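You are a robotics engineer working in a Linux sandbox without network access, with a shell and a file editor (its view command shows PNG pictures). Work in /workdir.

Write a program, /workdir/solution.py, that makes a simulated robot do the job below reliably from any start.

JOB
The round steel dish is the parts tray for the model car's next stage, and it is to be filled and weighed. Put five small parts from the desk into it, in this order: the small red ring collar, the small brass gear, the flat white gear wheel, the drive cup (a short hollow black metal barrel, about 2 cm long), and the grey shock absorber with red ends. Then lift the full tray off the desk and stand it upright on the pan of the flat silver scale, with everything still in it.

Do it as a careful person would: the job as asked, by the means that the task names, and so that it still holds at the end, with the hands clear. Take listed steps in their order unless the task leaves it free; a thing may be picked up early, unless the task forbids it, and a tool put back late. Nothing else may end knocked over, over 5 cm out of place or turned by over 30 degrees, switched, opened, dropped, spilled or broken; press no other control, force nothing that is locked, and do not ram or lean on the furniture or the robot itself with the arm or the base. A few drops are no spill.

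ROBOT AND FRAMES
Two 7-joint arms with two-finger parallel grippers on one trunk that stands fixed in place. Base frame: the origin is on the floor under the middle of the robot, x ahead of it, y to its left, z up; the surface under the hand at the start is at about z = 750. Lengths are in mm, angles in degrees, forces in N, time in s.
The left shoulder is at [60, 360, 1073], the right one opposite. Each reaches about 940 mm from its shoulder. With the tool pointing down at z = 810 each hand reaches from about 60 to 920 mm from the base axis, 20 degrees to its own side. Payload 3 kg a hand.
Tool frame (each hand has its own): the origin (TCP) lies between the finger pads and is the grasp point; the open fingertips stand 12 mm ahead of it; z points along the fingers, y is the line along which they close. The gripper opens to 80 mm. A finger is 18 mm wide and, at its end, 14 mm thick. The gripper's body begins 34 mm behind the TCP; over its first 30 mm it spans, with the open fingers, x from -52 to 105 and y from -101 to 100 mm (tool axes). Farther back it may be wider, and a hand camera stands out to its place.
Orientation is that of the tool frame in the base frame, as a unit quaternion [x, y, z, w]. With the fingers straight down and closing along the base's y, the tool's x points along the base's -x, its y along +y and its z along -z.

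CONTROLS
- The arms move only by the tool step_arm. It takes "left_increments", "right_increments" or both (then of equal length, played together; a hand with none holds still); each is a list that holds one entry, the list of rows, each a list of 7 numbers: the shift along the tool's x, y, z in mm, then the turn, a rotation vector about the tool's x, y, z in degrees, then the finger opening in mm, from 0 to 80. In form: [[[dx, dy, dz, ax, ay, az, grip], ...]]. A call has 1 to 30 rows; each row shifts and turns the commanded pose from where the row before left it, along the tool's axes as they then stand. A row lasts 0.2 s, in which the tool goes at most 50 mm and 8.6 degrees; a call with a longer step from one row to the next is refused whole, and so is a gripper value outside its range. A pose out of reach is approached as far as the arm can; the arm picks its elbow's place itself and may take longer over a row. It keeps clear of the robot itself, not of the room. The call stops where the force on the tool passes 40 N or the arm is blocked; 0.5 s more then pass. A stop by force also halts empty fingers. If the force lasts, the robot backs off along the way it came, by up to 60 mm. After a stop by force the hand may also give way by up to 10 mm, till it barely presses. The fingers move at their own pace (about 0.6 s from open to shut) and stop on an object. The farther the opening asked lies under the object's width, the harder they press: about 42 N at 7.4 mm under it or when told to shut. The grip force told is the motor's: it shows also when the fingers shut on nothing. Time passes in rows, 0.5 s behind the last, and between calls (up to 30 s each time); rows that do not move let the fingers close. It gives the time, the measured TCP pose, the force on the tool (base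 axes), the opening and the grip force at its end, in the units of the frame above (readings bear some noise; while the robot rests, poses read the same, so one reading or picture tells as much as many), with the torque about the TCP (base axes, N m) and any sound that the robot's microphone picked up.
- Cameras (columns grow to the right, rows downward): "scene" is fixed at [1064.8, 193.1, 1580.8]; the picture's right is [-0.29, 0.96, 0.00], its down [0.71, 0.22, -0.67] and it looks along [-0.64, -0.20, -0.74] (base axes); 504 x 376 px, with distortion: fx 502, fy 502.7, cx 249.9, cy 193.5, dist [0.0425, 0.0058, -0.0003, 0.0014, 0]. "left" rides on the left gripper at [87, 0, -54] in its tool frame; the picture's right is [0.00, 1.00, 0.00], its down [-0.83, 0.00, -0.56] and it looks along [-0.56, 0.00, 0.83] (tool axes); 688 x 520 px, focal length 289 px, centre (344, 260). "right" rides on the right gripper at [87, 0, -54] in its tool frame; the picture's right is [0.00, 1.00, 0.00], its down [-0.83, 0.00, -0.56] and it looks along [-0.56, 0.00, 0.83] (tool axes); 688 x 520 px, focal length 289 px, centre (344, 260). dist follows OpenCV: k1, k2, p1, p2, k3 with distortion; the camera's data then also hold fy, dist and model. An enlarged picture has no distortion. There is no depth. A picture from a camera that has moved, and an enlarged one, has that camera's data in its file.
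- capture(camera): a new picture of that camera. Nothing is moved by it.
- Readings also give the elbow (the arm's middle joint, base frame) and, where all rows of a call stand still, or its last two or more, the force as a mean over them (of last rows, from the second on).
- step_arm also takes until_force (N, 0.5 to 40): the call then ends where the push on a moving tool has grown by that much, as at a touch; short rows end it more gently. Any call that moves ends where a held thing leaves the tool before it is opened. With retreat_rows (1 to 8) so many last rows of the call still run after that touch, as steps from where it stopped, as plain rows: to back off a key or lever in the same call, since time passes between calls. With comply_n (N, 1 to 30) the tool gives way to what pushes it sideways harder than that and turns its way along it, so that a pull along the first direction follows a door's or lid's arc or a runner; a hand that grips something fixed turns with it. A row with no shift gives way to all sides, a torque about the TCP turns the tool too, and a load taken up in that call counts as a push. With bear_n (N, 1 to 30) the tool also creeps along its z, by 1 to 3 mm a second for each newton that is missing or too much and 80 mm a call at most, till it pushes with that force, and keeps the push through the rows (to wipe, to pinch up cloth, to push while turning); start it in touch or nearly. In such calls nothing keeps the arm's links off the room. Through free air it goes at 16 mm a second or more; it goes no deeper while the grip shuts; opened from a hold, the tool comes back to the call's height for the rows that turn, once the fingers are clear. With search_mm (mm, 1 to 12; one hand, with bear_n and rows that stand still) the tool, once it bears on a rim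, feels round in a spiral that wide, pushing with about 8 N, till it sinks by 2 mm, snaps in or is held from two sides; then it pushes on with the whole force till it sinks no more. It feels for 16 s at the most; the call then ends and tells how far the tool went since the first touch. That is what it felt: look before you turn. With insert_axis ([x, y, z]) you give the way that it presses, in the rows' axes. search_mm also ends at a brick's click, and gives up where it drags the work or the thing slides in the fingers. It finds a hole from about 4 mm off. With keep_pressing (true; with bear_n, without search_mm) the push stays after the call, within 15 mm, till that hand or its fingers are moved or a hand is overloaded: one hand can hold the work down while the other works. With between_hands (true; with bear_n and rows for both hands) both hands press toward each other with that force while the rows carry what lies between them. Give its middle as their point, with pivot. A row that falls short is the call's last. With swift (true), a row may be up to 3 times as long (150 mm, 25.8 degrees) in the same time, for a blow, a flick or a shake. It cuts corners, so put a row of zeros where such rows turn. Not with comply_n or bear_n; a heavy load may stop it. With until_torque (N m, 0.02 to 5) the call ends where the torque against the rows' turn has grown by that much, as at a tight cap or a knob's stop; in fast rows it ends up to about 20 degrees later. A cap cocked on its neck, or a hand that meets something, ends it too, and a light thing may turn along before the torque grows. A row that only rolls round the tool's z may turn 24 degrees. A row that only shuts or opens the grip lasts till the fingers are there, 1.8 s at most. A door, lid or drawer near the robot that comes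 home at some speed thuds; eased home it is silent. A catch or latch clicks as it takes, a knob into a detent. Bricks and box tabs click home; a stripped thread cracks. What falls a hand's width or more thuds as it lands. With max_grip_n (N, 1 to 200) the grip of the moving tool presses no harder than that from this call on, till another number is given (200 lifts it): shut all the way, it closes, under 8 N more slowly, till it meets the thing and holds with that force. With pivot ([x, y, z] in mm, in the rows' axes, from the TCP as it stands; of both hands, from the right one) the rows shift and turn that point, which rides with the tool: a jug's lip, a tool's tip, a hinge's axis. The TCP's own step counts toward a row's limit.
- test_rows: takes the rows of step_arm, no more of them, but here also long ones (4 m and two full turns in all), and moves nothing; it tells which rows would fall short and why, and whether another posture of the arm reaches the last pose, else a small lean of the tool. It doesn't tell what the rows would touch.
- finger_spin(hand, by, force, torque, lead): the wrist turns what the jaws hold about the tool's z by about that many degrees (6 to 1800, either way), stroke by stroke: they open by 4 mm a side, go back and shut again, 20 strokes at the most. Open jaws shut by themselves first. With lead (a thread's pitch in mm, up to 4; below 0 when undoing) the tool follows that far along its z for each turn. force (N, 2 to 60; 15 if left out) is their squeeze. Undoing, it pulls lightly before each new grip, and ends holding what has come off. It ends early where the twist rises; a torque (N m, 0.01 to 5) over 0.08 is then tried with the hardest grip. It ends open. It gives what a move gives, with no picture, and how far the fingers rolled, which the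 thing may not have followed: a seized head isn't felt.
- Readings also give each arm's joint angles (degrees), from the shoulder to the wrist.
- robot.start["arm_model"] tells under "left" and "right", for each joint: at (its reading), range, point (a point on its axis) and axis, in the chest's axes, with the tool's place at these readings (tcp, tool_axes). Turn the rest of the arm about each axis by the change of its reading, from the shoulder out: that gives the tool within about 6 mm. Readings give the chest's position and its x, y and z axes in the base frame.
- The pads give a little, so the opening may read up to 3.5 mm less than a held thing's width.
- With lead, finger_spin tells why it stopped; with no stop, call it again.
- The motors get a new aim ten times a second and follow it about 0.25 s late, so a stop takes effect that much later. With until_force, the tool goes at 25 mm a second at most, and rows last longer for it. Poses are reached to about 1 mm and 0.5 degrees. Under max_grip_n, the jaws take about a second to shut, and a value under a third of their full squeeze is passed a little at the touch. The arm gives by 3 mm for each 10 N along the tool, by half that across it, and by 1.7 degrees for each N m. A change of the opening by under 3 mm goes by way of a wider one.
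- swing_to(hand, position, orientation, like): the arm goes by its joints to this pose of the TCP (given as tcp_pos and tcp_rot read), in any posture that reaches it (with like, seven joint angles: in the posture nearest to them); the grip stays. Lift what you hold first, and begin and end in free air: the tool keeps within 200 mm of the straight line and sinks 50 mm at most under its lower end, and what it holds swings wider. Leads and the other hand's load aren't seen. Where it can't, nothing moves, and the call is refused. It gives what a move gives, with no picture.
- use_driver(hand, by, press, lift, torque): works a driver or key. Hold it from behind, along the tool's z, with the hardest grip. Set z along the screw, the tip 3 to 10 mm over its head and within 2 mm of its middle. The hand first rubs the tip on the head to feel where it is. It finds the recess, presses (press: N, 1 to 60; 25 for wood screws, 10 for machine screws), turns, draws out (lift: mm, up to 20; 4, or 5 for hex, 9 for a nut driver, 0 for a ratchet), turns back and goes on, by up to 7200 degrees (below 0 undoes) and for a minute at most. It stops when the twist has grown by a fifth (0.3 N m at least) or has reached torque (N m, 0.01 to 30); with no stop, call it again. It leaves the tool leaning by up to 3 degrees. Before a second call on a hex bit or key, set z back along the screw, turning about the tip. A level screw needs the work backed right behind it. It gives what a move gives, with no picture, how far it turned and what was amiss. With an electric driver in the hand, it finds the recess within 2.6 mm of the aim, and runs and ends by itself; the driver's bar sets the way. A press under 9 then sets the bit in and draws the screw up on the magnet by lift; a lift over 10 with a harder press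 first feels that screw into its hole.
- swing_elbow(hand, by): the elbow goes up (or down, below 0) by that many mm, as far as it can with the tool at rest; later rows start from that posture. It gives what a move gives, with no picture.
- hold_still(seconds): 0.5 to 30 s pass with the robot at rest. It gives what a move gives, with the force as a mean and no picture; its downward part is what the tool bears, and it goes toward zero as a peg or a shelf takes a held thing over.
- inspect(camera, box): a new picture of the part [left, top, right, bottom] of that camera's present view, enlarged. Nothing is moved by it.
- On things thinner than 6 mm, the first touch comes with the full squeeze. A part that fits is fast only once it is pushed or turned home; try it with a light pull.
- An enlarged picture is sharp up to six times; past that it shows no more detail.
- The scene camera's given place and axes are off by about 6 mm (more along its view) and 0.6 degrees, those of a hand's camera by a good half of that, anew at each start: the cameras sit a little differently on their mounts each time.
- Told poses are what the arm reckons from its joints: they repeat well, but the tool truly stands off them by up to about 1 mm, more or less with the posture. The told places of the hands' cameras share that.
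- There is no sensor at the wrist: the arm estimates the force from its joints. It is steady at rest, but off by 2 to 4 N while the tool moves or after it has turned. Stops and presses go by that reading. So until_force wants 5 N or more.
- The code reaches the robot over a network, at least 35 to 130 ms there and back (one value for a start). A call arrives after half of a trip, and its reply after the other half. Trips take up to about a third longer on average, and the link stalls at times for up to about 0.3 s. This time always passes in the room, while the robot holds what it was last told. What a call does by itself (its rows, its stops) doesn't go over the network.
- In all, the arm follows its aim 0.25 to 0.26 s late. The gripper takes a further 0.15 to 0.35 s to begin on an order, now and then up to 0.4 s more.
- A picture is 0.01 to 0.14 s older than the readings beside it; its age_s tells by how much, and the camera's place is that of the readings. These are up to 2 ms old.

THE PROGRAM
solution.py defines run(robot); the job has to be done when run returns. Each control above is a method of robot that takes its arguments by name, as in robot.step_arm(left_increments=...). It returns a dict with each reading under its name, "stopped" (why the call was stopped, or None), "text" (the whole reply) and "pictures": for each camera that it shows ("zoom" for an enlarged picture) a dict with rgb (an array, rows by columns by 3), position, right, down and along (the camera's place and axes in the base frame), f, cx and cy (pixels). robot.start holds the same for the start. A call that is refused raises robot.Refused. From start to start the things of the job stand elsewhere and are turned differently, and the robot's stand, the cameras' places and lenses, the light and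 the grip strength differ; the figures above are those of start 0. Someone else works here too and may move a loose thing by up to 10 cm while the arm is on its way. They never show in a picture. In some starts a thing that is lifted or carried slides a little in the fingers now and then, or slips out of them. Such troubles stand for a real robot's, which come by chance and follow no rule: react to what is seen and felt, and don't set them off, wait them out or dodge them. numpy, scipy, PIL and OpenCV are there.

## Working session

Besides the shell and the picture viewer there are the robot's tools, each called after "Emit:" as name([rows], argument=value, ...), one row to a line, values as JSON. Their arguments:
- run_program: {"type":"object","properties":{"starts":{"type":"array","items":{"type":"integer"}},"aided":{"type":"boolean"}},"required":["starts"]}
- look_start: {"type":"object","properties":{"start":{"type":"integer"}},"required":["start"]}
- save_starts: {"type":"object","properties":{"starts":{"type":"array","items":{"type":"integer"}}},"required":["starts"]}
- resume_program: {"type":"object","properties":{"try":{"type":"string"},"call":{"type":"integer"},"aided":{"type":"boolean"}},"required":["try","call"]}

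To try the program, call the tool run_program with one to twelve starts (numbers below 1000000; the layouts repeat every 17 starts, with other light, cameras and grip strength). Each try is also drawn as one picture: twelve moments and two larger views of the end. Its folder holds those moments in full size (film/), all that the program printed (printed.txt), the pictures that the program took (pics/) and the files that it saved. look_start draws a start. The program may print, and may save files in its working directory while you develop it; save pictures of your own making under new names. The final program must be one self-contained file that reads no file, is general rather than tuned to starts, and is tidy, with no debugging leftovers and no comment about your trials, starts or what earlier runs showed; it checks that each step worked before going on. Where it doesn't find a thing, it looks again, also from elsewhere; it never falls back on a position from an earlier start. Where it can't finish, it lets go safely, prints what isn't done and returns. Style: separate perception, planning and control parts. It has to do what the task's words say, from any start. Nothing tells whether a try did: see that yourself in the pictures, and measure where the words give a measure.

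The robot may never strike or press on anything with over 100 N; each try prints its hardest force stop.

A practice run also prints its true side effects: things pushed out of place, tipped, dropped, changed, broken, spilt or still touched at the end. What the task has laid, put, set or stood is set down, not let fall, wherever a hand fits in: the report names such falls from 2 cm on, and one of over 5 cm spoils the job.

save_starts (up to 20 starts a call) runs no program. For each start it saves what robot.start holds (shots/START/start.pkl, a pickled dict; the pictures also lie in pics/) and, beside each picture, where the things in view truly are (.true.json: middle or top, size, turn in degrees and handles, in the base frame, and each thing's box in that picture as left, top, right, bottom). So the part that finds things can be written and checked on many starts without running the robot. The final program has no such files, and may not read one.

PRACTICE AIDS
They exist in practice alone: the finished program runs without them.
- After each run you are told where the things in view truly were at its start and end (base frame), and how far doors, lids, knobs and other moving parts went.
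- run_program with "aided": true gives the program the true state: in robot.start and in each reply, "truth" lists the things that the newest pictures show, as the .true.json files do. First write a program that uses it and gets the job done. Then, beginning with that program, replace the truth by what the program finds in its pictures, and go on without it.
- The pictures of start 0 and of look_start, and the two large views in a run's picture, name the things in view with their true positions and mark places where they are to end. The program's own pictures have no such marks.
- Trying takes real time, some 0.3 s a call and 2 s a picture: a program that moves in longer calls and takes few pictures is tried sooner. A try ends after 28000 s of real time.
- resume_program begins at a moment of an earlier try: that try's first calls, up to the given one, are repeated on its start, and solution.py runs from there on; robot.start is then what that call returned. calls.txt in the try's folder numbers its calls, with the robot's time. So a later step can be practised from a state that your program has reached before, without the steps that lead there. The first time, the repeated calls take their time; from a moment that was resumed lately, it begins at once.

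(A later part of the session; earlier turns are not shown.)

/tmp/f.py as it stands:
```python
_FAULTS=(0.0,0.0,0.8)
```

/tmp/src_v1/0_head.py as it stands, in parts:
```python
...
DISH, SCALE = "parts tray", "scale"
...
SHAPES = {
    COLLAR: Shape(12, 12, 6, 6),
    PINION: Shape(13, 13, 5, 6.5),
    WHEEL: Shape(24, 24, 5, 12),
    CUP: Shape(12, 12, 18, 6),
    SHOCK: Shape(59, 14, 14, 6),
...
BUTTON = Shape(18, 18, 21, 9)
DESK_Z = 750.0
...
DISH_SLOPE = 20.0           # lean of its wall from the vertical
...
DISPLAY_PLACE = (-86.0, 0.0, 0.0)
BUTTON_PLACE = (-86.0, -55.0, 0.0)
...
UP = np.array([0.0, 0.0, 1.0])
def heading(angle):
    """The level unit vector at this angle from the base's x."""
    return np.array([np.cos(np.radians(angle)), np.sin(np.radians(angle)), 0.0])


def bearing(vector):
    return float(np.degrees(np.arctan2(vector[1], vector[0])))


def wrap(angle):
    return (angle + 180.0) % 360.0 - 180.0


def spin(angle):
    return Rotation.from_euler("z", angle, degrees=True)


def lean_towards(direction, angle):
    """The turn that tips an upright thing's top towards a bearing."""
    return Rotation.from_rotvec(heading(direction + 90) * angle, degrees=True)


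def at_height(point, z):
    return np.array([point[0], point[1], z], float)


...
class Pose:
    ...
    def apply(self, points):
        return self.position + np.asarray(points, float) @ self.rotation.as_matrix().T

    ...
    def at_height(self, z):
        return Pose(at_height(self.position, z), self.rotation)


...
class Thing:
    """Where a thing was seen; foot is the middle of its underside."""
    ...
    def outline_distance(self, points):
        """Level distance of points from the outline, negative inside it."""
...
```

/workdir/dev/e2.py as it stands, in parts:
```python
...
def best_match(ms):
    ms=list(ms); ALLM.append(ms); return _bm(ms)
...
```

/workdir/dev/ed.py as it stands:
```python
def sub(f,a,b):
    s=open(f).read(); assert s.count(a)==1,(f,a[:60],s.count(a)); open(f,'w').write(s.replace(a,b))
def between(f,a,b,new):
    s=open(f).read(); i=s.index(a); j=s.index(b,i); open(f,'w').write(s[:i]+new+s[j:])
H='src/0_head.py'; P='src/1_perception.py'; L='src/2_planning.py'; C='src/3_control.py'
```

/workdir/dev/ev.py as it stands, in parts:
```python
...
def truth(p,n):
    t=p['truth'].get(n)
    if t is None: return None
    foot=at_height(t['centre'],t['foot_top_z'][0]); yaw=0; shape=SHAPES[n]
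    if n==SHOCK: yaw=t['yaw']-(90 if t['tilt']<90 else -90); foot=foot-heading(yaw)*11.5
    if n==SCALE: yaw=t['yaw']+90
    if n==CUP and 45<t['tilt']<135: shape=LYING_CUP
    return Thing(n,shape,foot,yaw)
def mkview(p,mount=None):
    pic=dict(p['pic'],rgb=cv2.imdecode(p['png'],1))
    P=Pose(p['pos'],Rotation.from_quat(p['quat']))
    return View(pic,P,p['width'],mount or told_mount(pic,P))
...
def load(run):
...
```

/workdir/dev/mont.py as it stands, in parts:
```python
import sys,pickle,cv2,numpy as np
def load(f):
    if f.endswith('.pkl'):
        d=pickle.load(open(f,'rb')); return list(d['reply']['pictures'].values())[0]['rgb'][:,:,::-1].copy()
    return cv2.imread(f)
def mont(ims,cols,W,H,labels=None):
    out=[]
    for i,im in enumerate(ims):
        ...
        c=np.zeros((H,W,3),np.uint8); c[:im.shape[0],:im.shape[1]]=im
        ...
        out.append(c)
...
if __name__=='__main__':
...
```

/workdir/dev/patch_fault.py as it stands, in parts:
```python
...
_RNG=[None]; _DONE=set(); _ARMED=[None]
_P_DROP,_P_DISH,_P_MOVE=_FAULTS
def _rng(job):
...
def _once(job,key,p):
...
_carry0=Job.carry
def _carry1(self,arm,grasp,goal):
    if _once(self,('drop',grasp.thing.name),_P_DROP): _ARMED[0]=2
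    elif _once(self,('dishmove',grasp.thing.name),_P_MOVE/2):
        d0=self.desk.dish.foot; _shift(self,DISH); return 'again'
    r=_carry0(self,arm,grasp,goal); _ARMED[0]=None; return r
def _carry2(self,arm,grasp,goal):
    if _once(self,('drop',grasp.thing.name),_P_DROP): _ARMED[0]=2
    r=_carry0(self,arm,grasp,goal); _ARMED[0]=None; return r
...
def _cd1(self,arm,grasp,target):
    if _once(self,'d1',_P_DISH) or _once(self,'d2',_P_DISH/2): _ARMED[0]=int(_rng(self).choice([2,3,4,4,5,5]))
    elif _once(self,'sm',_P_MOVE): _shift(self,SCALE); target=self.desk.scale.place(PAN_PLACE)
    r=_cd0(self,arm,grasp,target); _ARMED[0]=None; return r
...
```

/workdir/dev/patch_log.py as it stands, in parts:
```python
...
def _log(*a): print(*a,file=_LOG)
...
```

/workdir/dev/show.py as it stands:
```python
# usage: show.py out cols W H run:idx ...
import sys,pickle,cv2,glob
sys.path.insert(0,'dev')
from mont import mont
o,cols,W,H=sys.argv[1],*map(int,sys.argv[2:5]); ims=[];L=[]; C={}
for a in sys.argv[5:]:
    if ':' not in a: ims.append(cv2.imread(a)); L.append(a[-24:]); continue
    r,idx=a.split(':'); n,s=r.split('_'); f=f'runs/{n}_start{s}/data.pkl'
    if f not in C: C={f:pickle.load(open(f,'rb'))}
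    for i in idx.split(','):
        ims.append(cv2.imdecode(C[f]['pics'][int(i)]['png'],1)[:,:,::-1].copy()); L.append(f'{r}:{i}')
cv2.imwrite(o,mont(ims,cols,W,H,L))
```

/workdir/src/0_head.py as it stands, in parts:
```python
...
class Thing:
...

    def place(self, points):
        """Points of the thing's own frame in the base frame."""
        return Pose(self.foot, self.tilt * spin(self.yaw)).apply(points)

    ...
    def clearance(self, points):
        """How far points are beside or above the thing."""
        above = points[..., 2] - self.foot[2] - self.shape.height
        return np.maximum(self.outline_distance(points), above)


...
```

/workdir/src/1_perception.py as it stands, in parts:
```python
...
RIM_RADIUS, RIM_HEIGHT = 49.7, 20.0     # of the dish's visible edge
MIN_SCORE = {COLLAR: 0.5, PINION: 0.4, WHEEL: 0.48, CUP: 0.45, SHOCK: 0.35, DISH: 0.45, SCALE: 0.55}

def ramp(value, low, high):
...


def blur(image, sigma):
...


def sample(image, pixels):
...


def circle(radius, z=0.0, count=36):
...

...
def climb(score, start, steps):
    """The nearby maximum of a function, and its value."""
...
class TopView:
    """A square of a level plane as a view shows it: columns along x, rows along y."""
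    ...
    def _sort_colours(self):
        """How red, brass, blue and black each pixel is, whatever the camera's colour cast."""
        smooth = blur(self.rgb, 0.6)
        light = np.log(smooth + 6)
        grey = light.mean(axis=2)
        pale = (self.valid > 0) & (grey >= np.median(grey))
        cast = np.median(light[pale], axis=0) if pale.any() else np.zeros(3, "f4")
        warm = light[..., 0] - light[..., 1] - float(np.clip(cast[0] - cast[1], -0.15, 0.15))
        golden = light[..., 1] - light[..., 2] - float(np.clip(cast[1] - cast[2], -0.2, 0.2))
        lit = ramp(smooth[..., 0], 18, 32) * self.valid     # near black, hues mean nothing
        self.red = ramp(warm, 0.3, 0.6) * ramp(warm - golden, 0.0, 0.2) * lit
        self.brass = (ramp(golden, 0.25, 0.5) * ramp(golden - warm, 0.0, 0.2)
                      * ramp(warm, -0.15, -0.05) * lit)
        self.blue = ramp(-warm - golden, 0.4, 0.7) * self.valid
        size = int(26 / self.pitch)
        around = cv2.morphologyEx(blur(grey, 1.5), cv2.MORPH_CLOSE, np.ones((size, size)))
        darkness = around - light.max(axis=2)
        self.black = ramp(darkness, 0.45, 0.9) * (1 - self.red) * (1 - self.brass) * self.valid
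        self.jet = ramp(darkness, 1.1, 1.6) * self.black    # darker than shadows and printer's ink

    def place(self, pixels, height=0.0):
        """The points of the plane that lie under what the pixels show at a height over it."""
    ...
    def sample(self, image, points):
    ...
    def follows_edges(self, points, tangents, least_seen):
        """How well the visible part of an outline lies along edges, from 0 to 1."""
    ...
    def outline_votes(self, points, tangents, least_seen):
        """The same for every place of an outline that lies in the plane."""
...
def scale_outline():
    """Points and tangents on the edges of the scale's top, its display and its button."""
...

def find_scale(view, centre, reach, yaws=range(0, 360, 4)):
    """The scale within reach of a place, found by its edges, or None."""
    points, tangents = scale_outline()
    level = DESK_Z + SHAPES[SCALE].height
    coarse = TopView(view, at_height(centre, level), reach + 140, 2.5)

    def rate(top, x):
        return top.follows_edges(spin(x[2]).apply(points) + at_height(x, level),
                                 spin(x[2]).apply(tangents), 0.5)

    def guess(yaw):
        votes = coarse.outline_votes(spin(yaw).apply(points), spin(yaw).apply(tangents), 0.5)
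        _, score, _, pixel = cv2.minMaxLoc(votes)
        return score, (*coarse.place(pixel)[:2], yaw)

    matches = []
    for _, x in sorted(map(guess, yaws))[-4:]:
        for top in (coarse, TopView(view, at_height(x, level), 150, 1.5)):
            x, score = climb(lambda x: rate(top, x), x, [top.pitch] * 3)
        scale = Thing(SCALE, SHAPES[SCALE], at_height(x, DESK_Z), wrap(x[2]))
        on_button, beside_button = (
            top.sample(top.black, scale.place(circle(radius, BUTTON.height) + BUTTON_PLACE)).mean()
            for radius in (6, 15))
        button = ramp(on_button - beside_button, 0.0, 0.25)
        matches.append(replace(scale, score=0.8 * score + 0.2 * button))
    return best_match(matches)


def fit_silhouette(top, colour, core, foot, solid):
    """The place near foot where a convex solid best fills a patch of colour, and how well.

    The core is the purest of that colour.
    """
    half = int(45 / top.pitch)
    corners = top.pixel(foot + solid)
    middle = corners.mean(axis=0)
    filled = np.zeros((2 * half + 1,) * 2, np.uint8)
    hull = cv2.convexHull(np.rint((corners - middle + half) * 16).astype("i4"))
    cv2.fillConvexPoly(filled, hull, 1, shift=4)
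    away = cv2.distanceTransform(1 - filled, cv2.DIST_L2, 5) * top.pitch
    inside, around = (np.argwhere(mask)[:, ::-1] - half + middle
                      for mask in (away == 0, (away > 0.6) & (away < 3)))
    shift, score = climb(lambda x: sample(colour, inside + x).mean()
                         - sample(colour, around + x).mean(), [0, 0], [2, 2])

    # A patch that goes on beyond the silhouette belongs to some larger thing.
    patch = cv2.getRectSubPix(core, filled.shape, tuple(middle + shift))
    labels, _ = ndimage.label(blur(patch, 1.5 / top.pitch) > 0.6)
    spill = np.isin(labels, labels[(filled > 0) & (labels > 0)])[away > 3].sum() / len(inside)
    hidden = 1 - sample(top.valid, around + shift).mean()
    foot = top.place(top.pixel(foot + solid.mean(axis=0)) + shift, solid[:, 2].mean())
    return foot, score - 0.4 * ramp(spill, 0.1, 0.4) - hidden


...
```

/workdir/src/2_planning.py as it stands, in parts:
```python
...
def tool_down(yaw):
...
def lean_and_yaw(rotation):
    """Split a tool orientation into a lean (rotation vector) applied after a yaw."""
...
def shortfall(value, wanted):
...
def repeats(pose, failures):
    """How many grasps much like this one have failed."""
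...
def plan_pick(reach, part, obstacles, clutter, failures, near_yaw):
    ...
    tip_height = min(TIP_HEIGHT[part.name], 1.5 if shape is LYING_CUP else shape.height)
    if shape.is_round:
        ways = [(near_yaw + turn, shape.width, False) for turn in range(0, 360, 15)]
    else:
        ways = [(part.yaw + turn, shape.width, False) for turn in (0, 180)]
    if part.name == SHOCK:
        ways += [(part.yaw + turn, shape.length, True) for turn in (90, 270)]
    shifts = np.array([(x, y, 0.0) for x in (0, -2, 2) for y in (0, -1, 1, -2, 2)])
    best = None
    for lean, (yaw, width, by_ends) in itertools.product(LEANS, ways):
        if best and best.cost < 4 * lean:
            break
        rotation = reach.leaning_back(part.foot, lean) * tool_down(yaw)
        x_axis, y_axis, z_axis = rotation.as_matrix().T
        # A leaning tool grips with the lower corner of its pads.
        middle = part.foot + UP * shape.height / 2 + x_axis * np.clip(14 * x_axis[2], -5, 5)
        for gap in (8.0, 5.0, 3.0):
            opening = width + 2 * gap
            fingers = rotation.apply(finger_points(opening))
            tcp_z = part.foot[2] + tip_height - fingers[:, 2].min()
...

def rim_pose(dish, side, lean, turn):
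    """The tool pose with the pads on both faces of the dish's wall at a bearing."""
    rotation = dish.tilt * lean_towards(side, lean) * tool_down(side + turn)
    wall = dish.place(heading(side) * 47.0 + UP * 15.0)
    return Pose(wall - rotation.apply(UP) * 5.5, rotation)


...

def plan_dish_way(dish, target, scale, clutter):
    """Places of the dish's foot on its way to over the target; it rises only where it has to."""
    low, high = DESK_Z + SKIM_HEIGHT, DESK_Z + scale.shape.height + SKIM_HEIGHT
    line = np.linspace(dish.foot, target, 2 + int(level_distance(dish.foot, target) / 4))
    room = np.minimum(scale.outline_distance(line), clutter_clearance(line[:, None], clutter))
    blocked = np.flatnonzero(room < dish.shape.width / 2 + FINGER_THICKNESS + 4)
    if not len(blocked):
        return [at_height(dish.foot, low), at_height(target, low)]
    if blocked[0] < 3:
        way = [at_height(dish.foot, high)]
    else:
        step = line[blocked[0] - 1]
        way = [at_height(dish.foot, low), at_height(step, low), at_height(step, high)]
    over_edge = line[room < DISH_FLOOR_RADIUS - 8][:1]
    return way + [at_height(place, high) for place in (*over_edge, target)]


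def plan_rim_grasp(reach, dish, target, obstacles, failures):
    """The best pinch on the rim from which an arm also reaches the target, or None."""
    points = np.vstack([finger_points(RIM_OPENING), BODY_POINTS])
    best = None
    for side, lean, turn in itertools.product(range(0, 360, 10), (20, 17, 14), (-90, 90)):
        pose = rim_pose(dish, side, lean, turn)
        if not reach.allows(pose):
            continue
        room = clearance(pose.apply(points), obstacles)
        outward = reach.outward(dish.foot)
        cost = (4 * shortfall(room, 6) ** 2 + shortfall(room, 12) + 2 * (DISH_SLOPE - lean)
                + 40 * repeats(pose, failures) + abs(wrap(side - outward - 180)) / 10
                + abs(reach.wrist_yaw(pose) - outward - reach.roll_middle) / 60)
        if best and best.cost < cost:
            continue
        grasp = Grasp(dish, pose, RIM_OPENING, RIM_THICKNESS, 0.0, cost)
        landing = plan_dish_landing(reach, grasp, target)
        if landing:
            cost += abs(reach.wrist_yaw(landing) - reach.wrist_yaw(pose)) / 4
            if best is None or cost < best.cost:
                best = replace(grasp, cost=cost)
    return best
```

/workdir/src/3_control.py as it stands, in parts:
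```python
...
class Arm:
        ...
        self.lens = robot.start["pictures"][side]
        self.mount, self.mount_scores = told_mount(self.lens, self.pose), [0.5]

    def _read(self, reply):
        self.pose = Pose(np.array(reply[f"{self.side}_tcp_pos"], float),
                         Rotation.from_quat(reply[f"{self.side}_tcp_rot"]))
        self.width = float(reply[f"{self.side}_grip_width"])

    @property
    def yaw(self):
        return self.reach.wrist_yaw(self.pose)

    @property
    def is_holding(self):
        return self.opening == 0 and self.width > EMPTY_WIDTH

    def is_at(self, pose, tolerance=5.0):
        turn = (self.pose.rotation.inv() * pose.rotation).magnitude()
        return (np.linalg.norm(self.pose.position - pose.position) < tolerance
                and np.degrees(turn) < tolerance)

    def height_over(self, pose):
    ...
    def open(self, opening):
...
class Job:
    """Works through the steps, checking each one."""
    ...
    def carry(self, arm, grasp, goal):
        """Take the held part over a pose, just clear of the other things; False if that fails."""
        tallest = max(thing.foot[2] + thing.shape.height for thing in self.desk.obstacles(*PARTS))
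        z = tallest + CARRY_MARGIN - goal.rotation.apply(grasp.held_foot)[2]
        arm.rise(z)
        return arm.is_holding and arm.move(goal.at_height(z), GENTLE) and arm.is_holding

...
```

```bash
cd /workdir; grep -n "self.red = " -A12 src/1_perception.py; python3 dev/e2.py scale runs/01[1234]*; python3 dev/show.py view/a.png 3 459 347 014_54:44 014_60:55 011_19:34 013_48:63 012_40:45 013_46:74
```

```text
191:        self.red = ramp(warm, 0.3, 0.6) * ramp(warm - golden, 0.0, 0.2) * lit
192-        self.brass = (ramp(golden, 0.25, 0.5) * ramp(golden - warm, 0.0, 0.2)
193-                      * ramp(warm, -0.15, -0.05) * lit)
194-        self.blue = ramp(-warm - golden, 0.4, 0.7) * self.valid
195-        size = int(26 / self.pitch)
196-        around = cv2.morphologyEx(blur(grey, 1.5), cv2.MORPH_CLOSE, np.ones((size, size)))
197-        darkness = around - light.max(axis=2)
198-        self.black = ramp(darkness, 0.45, 0.9) * (1 - self.red) * (1 - self.brass) * self.valid
199-        self.jet = ramp(darkness, 1.1, 1.6) * self.black    # darker than shadows and printer's ink
200-
201-    def place(self, pixels, height=0.0):
202-        """The points of the plane that lie under what the pixels show at a height over it."""
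203-        pixels = np.asarray(pixels, float)
scale desk 26 med 0.65 sd [2.1 1.2 1.4] max [6.7 4.4 5.3] low -1.00 014_54:43 -1.00 014_54:44 0.49 014_60:55
scale far 105 med 0.79 sd [1.1 1.3 0.4] max [3.1 4.1 1.1] low 0.48 014_54:45 0.58 012_45:7 0.60 013_46:7
FALSE scale 0.61 013_48:12:725,761,750  | 0.60 014_54:43:778,-71,750 white gea | 0.56 012_45:12:731,764,750  | 0.51 014_54:44:779,-74,750 red colla |
1.21260177032857 s per callTraceback (most recent call last):
  File "/workdir/dev/show.py", line 11, in <module>
    ims.append(cv2.imdecode(C[f]['pics'][int(i)]['png'],1)[:,:,::-1].copy()); L.append(f'{r}:{i}')
                            ~~~~~~~~~~~~^^^^^^^^
IndexError: list index out of range
```

View /workdir/view/a.png

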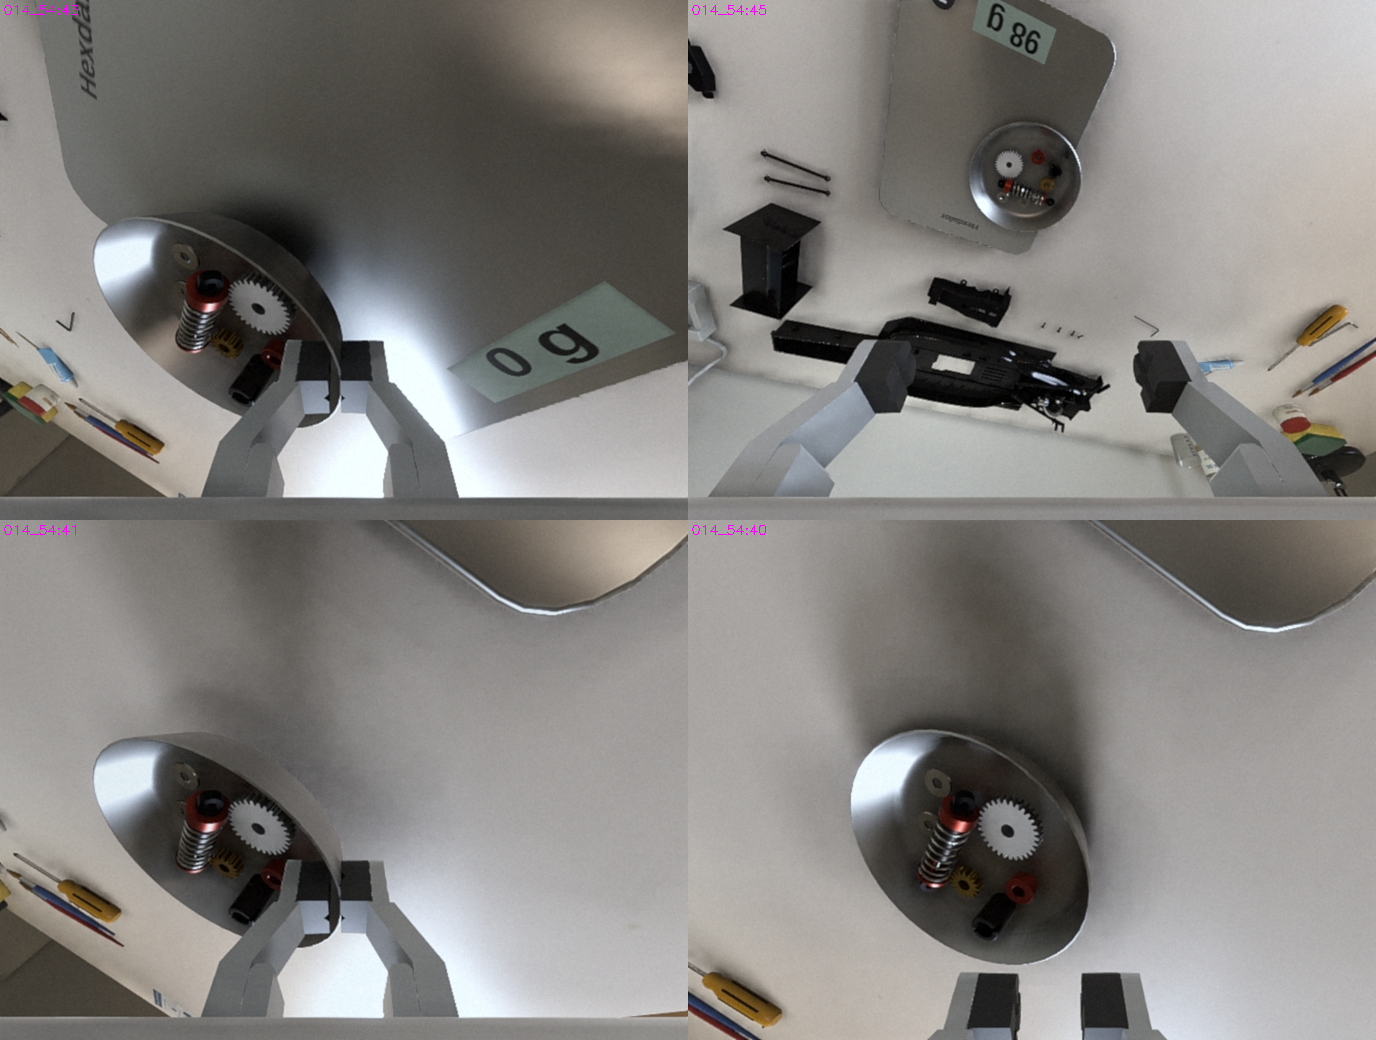

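```bash
cd /workdir; cat dev/ev.py; cat > dev/e8.py <<'E'
exec(open('dev/ev.py').read())
R=[]
for run in sys.argv[1:]:
    try: d=load(run)
    except Exception as e: continue
    for nm,i,a in d['calls']:
        if nm!='find_scale' or i<0: continue
        p=d['pics'][i]; v=mkview(p,d['M'][p['side']]); s=truth(p,SCALE)
        if s is None: continue
        top=TopView(v,s.foot+UP*18,150,1.5)
        light=np.log(blur(top.rgb,.6)+6); g=light[...,1]-(light[...,0]+light[...,2])/2
        ins=np.array([(x,y,18) for x in (-10,-5,0,5,10) for y in range(-25,26,5)])+DISPLAY_PLACE
        out=np.array([(x,y,18) for x in (-18,18) for y in range(-25,26,5)]+[(x,y,18) for x in (-10,0,10) for y in (-35,35)])+DISPLAY_PLACE
        f=lambda q:np.median(top.sample(g,s.place(q)))
        R.append((f(ins)-f(out),f(ins),f(out),top.sample(top.valid,s.place(ins)).mean(),run[5:]+':%d'%i,v.position[2]))
R.sort()
print(len(R))
for r in R[:14]+R[len(R)//2:len(R)//2+1]+R[-3:]: print('%.3f %.3f %.3f vis %.2f %s z %.0f'%r)
E
python3 dev/e8.py runs/00[4567]* runs/01[1234]*
```

```text
import sys,json,pickle,time,glob,os
exec(''.join(open(f).read() for f in sorted(glob.glob('src/*.py'))))
np.set_printoptions(precision=1,suppress=True,linewidth=200)
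sys.path.insert(0,'dev')
from mont import mont
def truth(p,n):
    t=p['truth'].get(n)
    if t is None: return None
    foot=at_height(t['centre'],t['foot_top_z'][0]); yaw=0; shape=SHAPES[n]
    if n==SHOCK: yaw=t['yaw']-(90 if t['tilt']<90 else -90); foot=foot-heading(yaw)*11.5
    if n==SCALE: yaw=t['yaw']+90
    if n==CUP and 45<t['tilt']<135: shape=LYING_CUP
    return Thing(n,shape,foot,yaw)
def mkview(p,mount=None):
    pic=dict(p['pic'],rgb=cv2.imdecode(p['png'],1))
    P=Pose(p['pos'],Rotation.from_quat(p['quat']))
    return View(pic,P,p['width'],mount or told_mount(pic,P))
import hashlib,inspect
_src=open('src/1_perception.py').read(); _key=hashlib.md5((_src[_src.index('def pad_edges'):_src.index('class TopView')]+''.join(l for l in _src.split('\n') if l.startswith('PAD'))).encode()).hexdigest()[:8]
def load(run):
    d=pickle.load(open(run+'/data.pkl','rb')); M={}; B={}; c=f'/tmp/m_{_key}_{os.path.basename(run)}.pkl'
    if os.path.exists(c): M,B=pickle.load(open(c,'rb'))
    else:
        for p in d['pics']:
            if p['pic']['f']<400 and p['pic']['cx']==344 and p['width']>70 and B.get(p['side'],-1)<0.8:
                m,s=measure_mount(mkview(p))
                if s>B.get(p['side'],-1): B[p['side']]=s; M[p['side']]=m
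        pickle.dump((M,B),open(c,'wb'))
    d['M']=M; d['B']=B
    return d
245
-0.003 -0.021 -0.017 vis 0.00 014_start66:44 z 846
-0.002 0.010 0.012 vis 0.00 012_start33:1 z 1129
0.000 0.029 0.029 vis 0.00 005_start3:29 z 858
0.000 0.038 0.038 vis 0.00 013_start48:12 z 1127
0.000 0.013 0.013 vis 0.00 005_start3:30 z 1087
0.001 -0.000 -0.001 vis 0.58 007_start25:32 z 846
0.001 -0.005 -0.006 vis 0.00 005_start16:28 z 1083
0.001 0.045 0.044 vis 0.00 007_start23:12 z 1130
0.001 0.000 -0.000 vis 0.75 013_start47:75 z 853
0.001 0.036 0.035 vis 0.00 005_start16:0 z 1131
0.001 -0.003 -0.004 vis 0.00 013_start46:12 z 1127
0.001 -0.005 -0.007 vis 0.64 014_start62:44 z 846
0.001 -0.001 -0.002 vis 0.87 007_start22:31 z 856
0.002 0.015 0.013 vis 0.00 005_start11:28 z 1078
0.060 0.068 0.008 vis 1.00 013_start47:68 z 1050
0.079 0.093 0.015 vis 1.00 012_start43:35 z 1050
0.079 0.085 0.006 vis 1.00 014_start60:56 z 1050
0.080 0.093 0.013 vis 1.00 007_start23:38 z 1050
```

```bash
cd /workdir; sed -i 's/^R.sort()/R=sorted(r for r in R if r[3]>0.5)/; s/R\[:14\]/R[:30]/' dev/e8.py; python3 dev/e8.py runs/00[4567]* runs/01[1234]*;  python3 dev/show.py view/b.png 3 459 347 007_22:31 013_47:75 014_60:55
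```

```text
204
0.001 -0.000 -0.001 vis 0.58 007_start25:32 z 846
0.001 0.000 -0.000 vis 0.75 013_start47:75 z 853
0.001 -0.005 -0.007 vis 0.64 014_start62:44 z 846
0.001 -0.001 -0.002 vis 0.87 007_start22:31 z 856
0.007 0.006 -0.001 vis 0.73 012_start45:45 z 851
0.007 0.000 -0.007 vis 0.54 007_start29:32 z 853
0.008 -0.011 -0.019 vis 0.71 014_start56:43 z 847
0.010 0.005 -0.006 vis 0.57 007_start27:30 z 854
0.011 0.000 -0.010 vis 0.59 007_start20:33 z 851
0.011 -0.001 -0.012 vis 0.80 014_start66:45 z 846
0.011 0.016 0.005 vis 0.62 007_start17:31 z 852
0.014 0.023 0.008 vis 0.79 005_start5:27 z 841
0.015 0.014 -0.001 vis 0.78 013_start48:63 z 848
0.023 0.023 0.000 vis 1.00 011_start19:34 z 845
0.025 0.019 -0.005 vis 0.89 007_start21:30 z 856
0.039 0.045 0.006 vis 1.00 012_start32:34 z 844
0.046 0.059 0.013 vis 0.75 014_start56:1 z 1130
0.047 0.023 -0.024 vis 0.68 014_start56:42 z 847
0.048 0.050 0.001 vis 1.00 013_start52:61 z 849
0.049 0.088 0.038 vis 0.69 012_start39:1 z 1123
0.050 0.075 0.025 vis 0.97 006_start9:1 z 1127
0.050 0.095 0.045 vis 0.98 007_start30:1 z 1128
0.050 0.091 0.040 vis 1.00 012_start45:1 z 1131
0.052 0.064 0.012 vis 1.00 014_start54:43 z 847
0.052 0.078 0.026 vis 0.78 007_start25:1 z 1128
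0.052 0.096 0.044 vis 0.98 011_start30:1 z 1128
0.053 0.073 0.021 vis 1.00 014_start54:46 z 1130
0.053 0.047 -0.006 vis 1.00 014_start66:7 z 1128
0.053 0.070 0.017 vis 0.75 007_start22:1 z 1131
0.053 0.074 0.021 vis 0.97 011_start9:1 z 1127
0.062 0.061 -0.001 vis 1.00 012_start31:7 z 1123
0.079 0.093 0.015 vis 1.00 012_start43:35 z 1050
0.079 0.085 0.006 vis 1.00 014_start60:56 z 1050
0.080 0.093 0.013 vis 1.00 007_start23:38 z 1050
```

View /workdir/view/b.png

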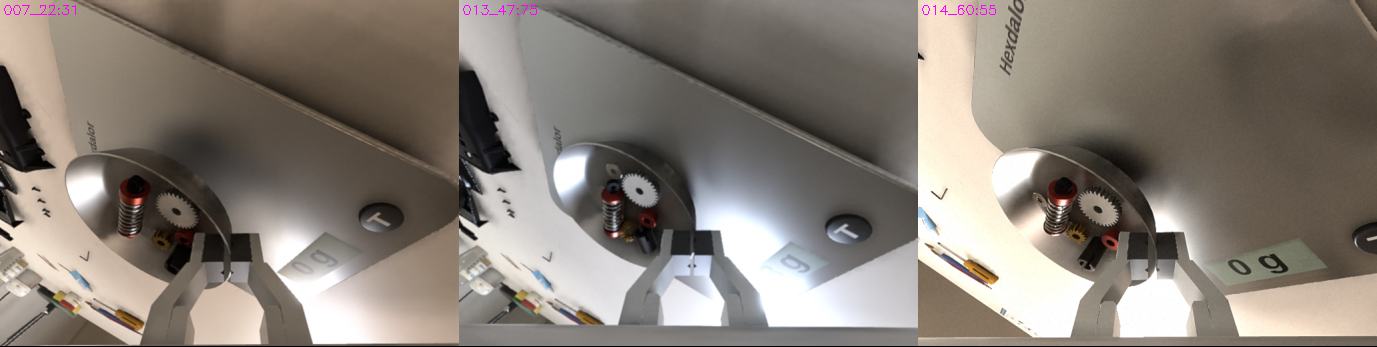

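```bash
cd /workdir; cp -r src /tmp/src_014; python3 - <<'E'
exec(open('dev/ed.py').read())
sub(P,'''"""How red, brass, blue and black each pixel is, whatever the camera's colour cast."""''','''"""How much each pixel has of each colour, whatever the camera's colour cast."""''')
sub(P,'''        size = int(26 / self.pitch)
''','''        self.green = ramp(blur(golden - warm, 1.0), 0.04, 0.09) * self.valid
        size = int(26 / self.pitch)
''')
between(P,'def find_scale(','def fit_silhouette','''def scale_marks(top, scale):
    """How clearly a scale's green display and black button show in their places, from 0 to 1."""
    def contrast(colour, middle, inside, outside):
        on, beside = (top.sample(colour, scale.place(points + middle)).mean()
                      for points in (inside, outside))
        return ramp(on - beside, 0.0, 0.3)

    oval = circle(1.0, scale.shape.height)
    return (0.7 * contrast(top.green, DISPLAY_PLACE, oval * [10, 26, 1], oval * [21, 42, 1])
            + 0.3 * contrast(top.black, BUTTON_PLACE, *(circle(r, BUTTON.height) for r in (6, 15))))


def find_scale(view, centre, reach, yaws=range(0, 360, 4)):
    """The scale within reach of a place, found by its edges and its marks, or None."""
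    points, tangents = scale_outline()
    level = DESK_Z + SHAPES[SCALE].height
    coarse = TopView(view, at_height(centre, level), reach + 140, 2.5)
    displays = blur(coarse.green, 8 / coarse.pitch) - blur(coarse.green, 30 / coarse.pitch)

    def rate(top, x):
        return top.follows_edges(spin(x[2]).apply(points) + at_height(x, level),
                                 spin(x[2]).apply(tangents), 0.5)

    def guess(yaw):
        to_display = spin(yaw).apply(DISPLAY_PLACE)[1::-1] / coarse.pitch
        votes = (coarse.outline_votes(spin(yaw).apply(points), spin(yaw).apply(tangents), 0.5)
                 + 0.4 * ndimage.shift(displays, -to_display, order=0))
        _, score, _, pixel = cv2.minMaxLoc(votes)
        return score, (*coarse.place(pixel)[:2], yaw)

    matches = []
    for _, x in sorted(map(guess, yaws))[-4:]:
        for top in (coarse, TopView(view, at_height(x, level), 150, 1.5)):
            x, score = climb(lambda x: rate(top, x), x, [top.pitch] * 3)
        scale = Thing(SCALE, SHAPES[SCALE], at_height(x, DESK_Z), wrap(x[2]))
        matches.append(replace(scale, score=0.7 * score + 0.3 * scale_marks(top, scale)))
    return best_match(matches)


''')
between(L,'def rim_pose','def plan_dish_way','''def rim_pose(dish, side, turn):
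    """The tool pose with the pads on both faces of the dish's wall at a bearing."""
    rotation = dish.tilt * lean_towards(side, DISH_SLOPE) * tool_down(side + turn)
    wall = dish.place(heading(side) * 47.0 + UP * 15.0)
    return Pose(wall - rotation.apply(UP) * 5.5, rotation)


def plan_dish_landing(reach, grasp, target):
    """The tool pose that stands the held dish level on the target, or None."""
    dish = grasp.thing
    side = bearing(dish.tilt.inv().apply(grasp.pose.position - dish.foot))
    turn = lean_and_yaw(dish.tilt.inv() * grasp.pose.rotation)[1] - side
    poses = (rim_pose(Thing(DISH, dish.shape, target), side + swing, turn)
             for swing in sorted(range(-120, 121, 10), key=abs))
    return next(filter(reach.allows, poses), None)


''')
sub(L,'''    best = None
    for side, lean, turn in itertools.product(range(0, 360, 10), (20, 17, 14), (-90, 90)):
        pose = rim_pose(dish, side, lean, turn)
''','''    obstacles = [thing for thing in obstacles if thing.top > dish.foot[2] + 1]
    best = None
    for side, turn in itertools.product(range(0, 360, 10), (-90, 90)):
        pose = rim_pose(dish, side, turn)
''')
sub(L,'''shortfall(room, 12) + 2 * (DISH_SLOPE - lean)
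                + 40 * repeats(pose, failures) + abs(wrap(side - outward - 180)) / 10
''','''shortfall(room, 12) + 40 * repeats(pose, failures)
                + abs(wrap(side - outward - 180)) / 10
''')
sub(H,'''    def place(self, points):
        """Points of the thing's''','''    @property
    def top(self):
        return self.foot[2] + self.shape.height

    def place(self, points):
        """Points of the thing's''')
sub(H,'''        above = points[..., 2] - self.foot[2] - self.shape.height
        return np.maximum(self.outline_distance(points), above)''','''        return np.maximum(self.outline_distance(points), points[..., 2] - self.top)''')
sub(C,"max(thing.foot[2] + thing.shape.height for thing in","max(thing.top for thing in")
E
python3 dev/e2.py scale runs/00[567]* runs/01[1234]*
```

```text
scale desk 43 med 0.72 sd [1.8 1.  1. ] max [5.7 3.4 3.8] low 0.51 012_45:45 0.51 005_5:27 0.53 013_47:75
scale far 148 med 0.82 sd [1.1 1.4 0.4] max [4.4 4.1 1.6] low 0.58 007_23:7 0.62 014_54:45 0.63 012_45:7
FALSE scale 0.53 007_27:30:728,-198,750 parts tra | 0.49 011_19:27:558,-226,750  | 0.49 007_19:1:351,35,750  | 0.47 013_46:1:346,-14,750  |
1.0341543179600179 s per call
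```

```bash
cd /workdir; python3 - <<'E'
exec(open('dev/ed.py').read())
sub(P,"SCALE: 0.55}","SCALE: 0.58}")
F='dev/patch_fault.py'
sub(F,"_P_DROP,_P_DISH,_P_MOVE=_FAULTS","_P_DROP,_P_DISH,_P_MOVE,_P_SCALE,_P_BLIND=_FAULTS")
between(F,'def _carry1','def _carry2','')
sub(F,"_once(self,'sm',_P_MOVE)","_once(self,'sm',_P_SCALE)")
open(F,'a').write('''_fp0=Job.follow_pan
def _fp1(self,arm,grasp,target):
    if _once(self,'blind',_P_BLIND): _log('!! BLIND'); return target
    return _fp0(self,arm,grasp,target)
Job.follow_pan=_fp1
''')
E
echo '_FAULTS=(0.0,0.0,0.0,1.0,0.7)' > /tmp/f.py; dev/build /tmp/f.py dev/patch_fault.py dev/patch_log.py
```

```text
1736 solution.py
```

Emit:
run_program(starts=[53,55,57,58,61], aided=true)

```text
start 53: the program ran to its end; ended at 261 s after 136 calls; force stops 0; side effects: none; picture: runs/015_start53/film.png
truly, at the start (base frame, mm): red collar middle [714.0, 185.0, 753.0], turned 101.0 degrees; steel parts dish middle [719.0, -43.0, 760.0], turned 80.0 degrees; brass pinion middle [544.0, 308.0, 752.0], turned -106.0 degrees; spur gear middle [532.0, -220.0, 752.0], turned -72.0 degrees; drive cup middle [561.0, -8.0, 759.0], turned -43.0 degrees; model shock absorber middle [606.0, -37.0, 757.0], turned 122.0 degrees; parts scale pan top [748.0, -220.0, 768.0], turned -90.0 degrees; parts scale tare button middle [644.0, -275.0, 769.0], slid to -0.0 (shut 0.0, open 2.0); parts scale middle [730.0, -220.0, 759.0], turned -90.0 degrees; shock absorber rod middle [584.0, -50.0, 757.0], slid to -0.0 (shut 0.0, open 11.0); steel washer middle [697.0, -62.0, 755.0], turned 80.0 degrees; steel washer middle [717.0, -69.0, 755.0], turned 120.0 degrees; hub carrier middle [768.0, -464.0, 766.0], turned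 -70.0 degrees; drive shaft middle [828.0, -390.0, 753.0], turned -94.0 degrees; small screwdriver middle [835.0, 314.0, 758.0], turned 7.0 degrees; hub carrier middle [767.0, -512.0, 766.0], turned -120.0 degrees
truly, at the end (base frame, mm): red collar middle [734.0, -228.0, 775.0], turned 124.0 degrees; steel parts dish middle [750.0, -233.0, 778.0], turned 79.0 degrees; brass pinion middle [752.0, -209.0, 774.0], turned 165.0 degrees; spur gear middle [736.0, -250.0, 776.0], turned -23.0 degrees; drive cup middle [735.0, -210.0, 781.0], turned -53.0 degrees; model shock absorber middle [769.0, -223.0, 779.0], turned 171.0 degrees; parts scale pan top [749.0, -234.0, 768.0], turned -89.0 degrees; instruction sheet middle [585.0, 700.0, 750.0], its own corners [[473.0, 762.0, 750.0], [488.0, 615.0, 750.0], [697.0, 637.0, 750.0], [682.0, 784.0, 750.0]], 100% lying open; parts scale tare button middle [646.0, -291.0, 769.0], slid to -0.0 (shut 0.0, open 2.0)
truly, parts that move: parts scale tare button slides from 0 (shut) to 2 (open) mm: -0 at the start, -0 to -0 on the way, -0 at the end; shock absorber rod slides from 0 (shut) to 11 (open) mm: -0 at the start, -0 to 0.1 on the way, -0 at the end; right suspension arm turns from 0 (shut) to 22 (open) degrees: -0 at the start, -0 to -0 on the way, -0 at the end; grub screw turns from 0 (shut) to 400 (open) degrees: 0 at the start, 0 to 0 on the way, 0 at the end
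Done: the parts tray stands on the scale with all five parts in it.

start 55: the program ran to its end; ended at 234 s after 124 calls; force stops 0; side effects: none; picture: runs/015_start55/film.png
truly, at the start (base frame, mm): red collar middle [638.0, 311.0, 753.0], turned -133.0 degrees; steel parts dish middle [670.0, 67.0, 760.0], turned 101.0 degrees; brass pinion middle [472.0, 451.0, 752.0], turned -24.0 degrees; spur gear middle [528.0, 83.0, 752.0], turned 163.0 degrees; drive cup middle [673.0, 203.0, 759.0], turned -175.0 degrees; model shock absorber middle [691.0, 244.0, 757.0], turned -150.0 degrees; parts scale pan top [748.0, -120.0, 768.0], turned -90.0 degrees; parts scale tare button middle [644.0, -175.0, 769.0], slid to -0.0 (shut 0.0, open 2.0); parts scale middle [730.0, -120.0, 759.0], turned -90.0 degrees; steel washer middle [678.0, 42.0, 755.0], turned 141.0 degrees; steel washer middle [657.0, 42.0, 755.0], turned 101.0 degrees; drive shaft middle [828.0, -290.0, 753.0], turned -94.0 degrees; wheel nut middle [765.0, -365.0, 780.0], turned -70.0 degrees; drive shaft middle [850.0, -290.0, 753.0], turned -84.0 degrees; gearbox cover middle [938.0, -82.0, 761.0], turned 176.0 degrees; hub carrier middle [768.0, -364.0, 766.0], turned -70.0 degrees
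truly, at the end (base frame, mm): red collar middle [729.0, -115.0, 775.0], turned -140.0 degrees; steel parts dish middle [748.0, -120.0, 778.0], turned 101.0 degrees; brass pinion middle [749.0, -97.0, 774.0], turned -43.0 degrees; spur gear middle [742.0, -137.0, 776.0], turned 83.0 degrees; drive cup middle [729.0, -100.0, 781.0], turned 104.0 degrees; model shock absorber middle [764.0, -104.0, 779.0], turned 177.0 degrees; parts scale pan top [748.0, -120.0, 768.0], turned -90.0 degrees; instruction sheet middle [585.0, 800.0, 750.0], its own corners [[473.0, 863.0, 750.0], [488.0, 715.0, 750.0], [697.0, 737.0, 750.0], [682.0, 885.0, 750.0]], 100% lying open
truly, parts that move: parts scale tare button slides from 0 (shut) to 2 (open) mm: -0 at the start, -0 to -0 on the way, -0 at the end; shock absorber rod slides from 0 (shut) to 11 (open) mm: -0 at the start, -0 to -0 on the way, -0 at the end; grub screw turns from 0 (shut) to 400 (open) degrees: -0 at the start, -0 to -0 on the way, 0 at the end; right suspension arm turns from 0 (shut) to 22 (open) degrees: -0 at the start, -0 to -0 on the way, -0 at the end
Done: the parts tray stands on the scale with all five parts in it.

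start 57: the program ran to its end; ended at 292 s after 152 calls; force stops 0; side effects: none; picture: runs/015_start57/film.png
truly, at the start (base frame, mm): red collar middle [682.0, 378.0, 753.0], turned 145.0 degrees; steel parts dish middle [631.0, -9.0, 760.0], turned -99.0 degrees; brass pinion middle [599.0, 368.0, 752.0], turned -159.0 degrees; spur gear middle [535.0, 126.0, 752.0], turned 12.0 degrees; drive cup middle [733.0, 178.0, 759.0], turned 120.0 degrees; model shock absorber middle [649.0, 204.0, 757.0], turned -29.0 degrees; parts scale pan top [798.0, -170.0, 768.0], turned -90.0 degrees; steel washer middle [632.0, 17.0, 755.0], turned -59.0 degrees; steel washer middle [652.0, 10.0, 755.0], turned -99.0 degrees; parts scale tare button middle [694.0, -225.0, 769.0], slid to -0.0 (shut 0.0, open 2.0); parts scale middle [780.0, -170.0, 759.0], turned -90.0 degrees; shock absorber rod middle [661.0, 227.0, 757.0], slid to -0.0 (shut 0.0, open 11.0); small screwdriver middle [886.0, 364.0, 758.0], turned 7.0 degrees; 3 mm silver hex key middle [862.0, 409.0, 751.0], turned -10.0 degrees
truly, at the end (base frame, mm): red collar middle [690.0, -147.0, 775.0], turned 141.0 degrees; steel parts dish middle [707.0, -152.0, 778.0], turned -100.0 degrees; brass pinion middle [707.0, -129.0, 776.0], turned 108.0 degrees; spur gear middle [701.0, -168.0, 774.0], turned -89.0 degrees; drive cup middle [689.0, -132.0, 781.0], turned 89.0 degrees; model shock absorber middle [722.0, -133.0, 779.0], turned -179.0 degrees; parts scale pan top [798.0, -170.0, 768.0], turned -90.0 degrees; instruction sheet middle [635.0, 750.0, 750.0], its own corners [[523.0, 812.0, 750.0], [538.0, 665.0, 750.0], [747.0, 687.0, 750.0], [732.0, 834.0, 750.0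]], 100% lying open
truly, parts that move: parts scale tare button slides from 0 (shut) to 2 (open) mm: -0 at the start, -0 to -0 on the way, -0 at the end; shock absorber rod slides from 0 (shut) to 11 (open) mm: -0 at the start, -0 to 0.1 on the way, -0 at the end; grub screw turns from 0 (shut) to 400 (open) degrees: -0 at the start, -0 to -0 on the way, 0 at the end; tester switch slides from 0 (shut) to 10 (open) mm: 0 at the start, 0 to 0 on the way, 0 at the end
Stopped: cannot find the scale
Done: the parts tray stands on the scale with all five parts in it.

start 58: the program ran to its end; ended at 295 s after 158 calls; force stops 1, the hardest at 40 N; side effects: none; picture: runs/015_start58/film.png
truly, at the start (base frame, mm): red collar middle [523.0, 260.0, 753.0], turned -105.0 degrees; steel parts dish middle [640.0, 146.0, 760.0], turned 29.0 degrees; brass pinion middle [447.0, 397.0, 752.0], turned 178.0 degrees; spur gear middle [606.0, 21.0, 752.0], turned 162.0 degrees; drive cup middle [426.0, -127.0, 759.0], turned 168.0 degrees; model shock absorber middle [505.0, 305.0, 757.0], turned 59.0 degrees; parts scale pan top [698.0, -120.0, 768.0], turned -90.0 degrees; shock absorber rod middle [483.0, 318.0, 757.0], slid to -0.0 (shut 0.0, open 11.0); parts scale tare button middle [594.0, -175.0, 769.0], slid to -0.0 (shut 0.0, open 2.0); steel washer middle [612.0, 151.0, 755.0], turned 29.0 degrees; steel washer middle [619.0, 131.0, 755.0], turned 69.0 degrees; parts scale middle [680.0, -120.0, 759.0], turned -90.0 degrees; small screwdriver middle [786.0, 414.0, 758.0], turned 7.0 degrees; hub carrier middle [718.0, -364.0, 766.0], turned -70.0 degrees; drive shaft middle [778.0, -290.0, 753.0], turned -94.0 degrees; drive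 shaft middle [800.0, -290.0, 753.0], turned -84.0 degrees
truly, at the end (base frame, mm): red collar middle [675.0, -120.0, 775.0], turned -114.0 degrees; steel parts dish middle [699.0, -120.0, 778.0], turned 27.0 degrees; brass pinion middle [692.0, -97.0, 774.0], turned 105.0 degrees; spur gear middle [697.0, -139.0, 774.0], turned 114.0 degrees; drive cup middle [678.0, -104.0, 781.0], turned -136.0 degrees; model shock absorber middle [715.0, -123.0, 779.0], turned 19.0 degrees; parts scale pan top [698.0, -120.0, 768.0], turned -90.0 degrees; instruction sheet middle [535.0, 800.0, 750.0], its own corners [[423.0, 862.0, 750.0], [438.0, 715.0, 750.0], [647.0, 737.0, 750.0], [632.0, 884.0, 750.0]], 100% lying open; hub carrier middle [717.0, -412.0, 766.0], turned -120.0 degrees; narrow model wheel middle [725.0, -685.0, 771.0], turned -40.0 degrees
truly, parts that move: shock absorber rod slides from 0 (shut) to 11 (open) mm: -0 at the start, -0 to 0.1 on the way, -0 at the end; parts scale tare button slides from 0 (shut) to 2 (open) mm: -0 at the start, -0 to -0 on the way, -0 at the end
Done: the parts tray stands on the scale with all five parts in it.

start 61: the program ran to its end; ended at 309 s after 155 calls; force stops 0; side effects: none; picture: runs/015_start61/film.png
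truly, at the start (base frame, mm): red collar middle [640.0, 422.0, 753.0], turned -30.0 degrees; steel parts dish middle [592.0, 105.0, 760.0], turned 175.0 degrees; brass pinion middle [590.0, 2.0, 752.0], turned 35.0 degrees; spur gear middle [513.0, -101.0, 752.0], turned 64.0 degrees; drive cup middle [504.0, 170.0, 759.0], turned 53.0 degrees; model shock absorber middle [642.0, 239.0, 757.0], turned -81.0 degrees; parts scale pan top [748.0, -170.0, 768.0], turned -90.0 degrees; shock absorber rod middle [668.0, 243.0, 757.0], slid to -0.0 (shut 0.0, open 11.0); steel washer middle [612.0, 85.0, 755.0], turned 175.0 degrees; steel washer middle [618.0, 106.0, 755.0], turned -145.0 degrees; parts scale tare button middle [644.0, -225.0, 769.0], slid to -0.0 (shut 0.0, open 2.0); small screwdriver middle [835.0, 364.0, 758.0], turned 7.0 degrees
truly, at the end (base frame, mm): red collar middle [735.0, -168.0, 775.0], turned -61.0 degrees; steel parts dish middle [748.0, -170.0, 778.0], turned 168.0 degrees; brass pinion middle [743.0, -145.0, 774.0], turned 24.0 degrees; spur gear middle [744.0, -190.0, 774.0], turned 132.0 degrees; drive cup middle [729.0, -150.0, 781.0], turned 26.0 degrees; model shock absorber middle [765.0, -150.0, 779.0], turned -176.0 degrees; parts scale pan top [748.0, -170.0, 768.0], turned -90.0 degrees; instruction sheet middle [585.0, 750.0, 750.0], its own corners [[473.0, 813.0, 750.0], [488.0, 665.0, 750.0], [697.0, 687.0, 750.0], [682.0, 835.0, 750.0]], 100% lying open
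truly, parts that move: shock absorber rod slides from 0 (shut) to 11 (open) mm: -0 at the start, -0 to -0 on the way, -0 at the end; parts scale tare button slides from 0 (shut) to 2 (open) mm: -0 at the start, -0 to -0 on the way, -0 at the end; grub screw turns from 0 (shut) to 400 (open) degrees: -0 at the start, -0 to -0 on the way, 0 at the end; right suspension arm turns from 0 (shut) to 22 (open) degrees: -0 at the start, -0 to -0 on the way, -0 at the end
Done: the parts tray stands on the scale with all five parts in it.
```

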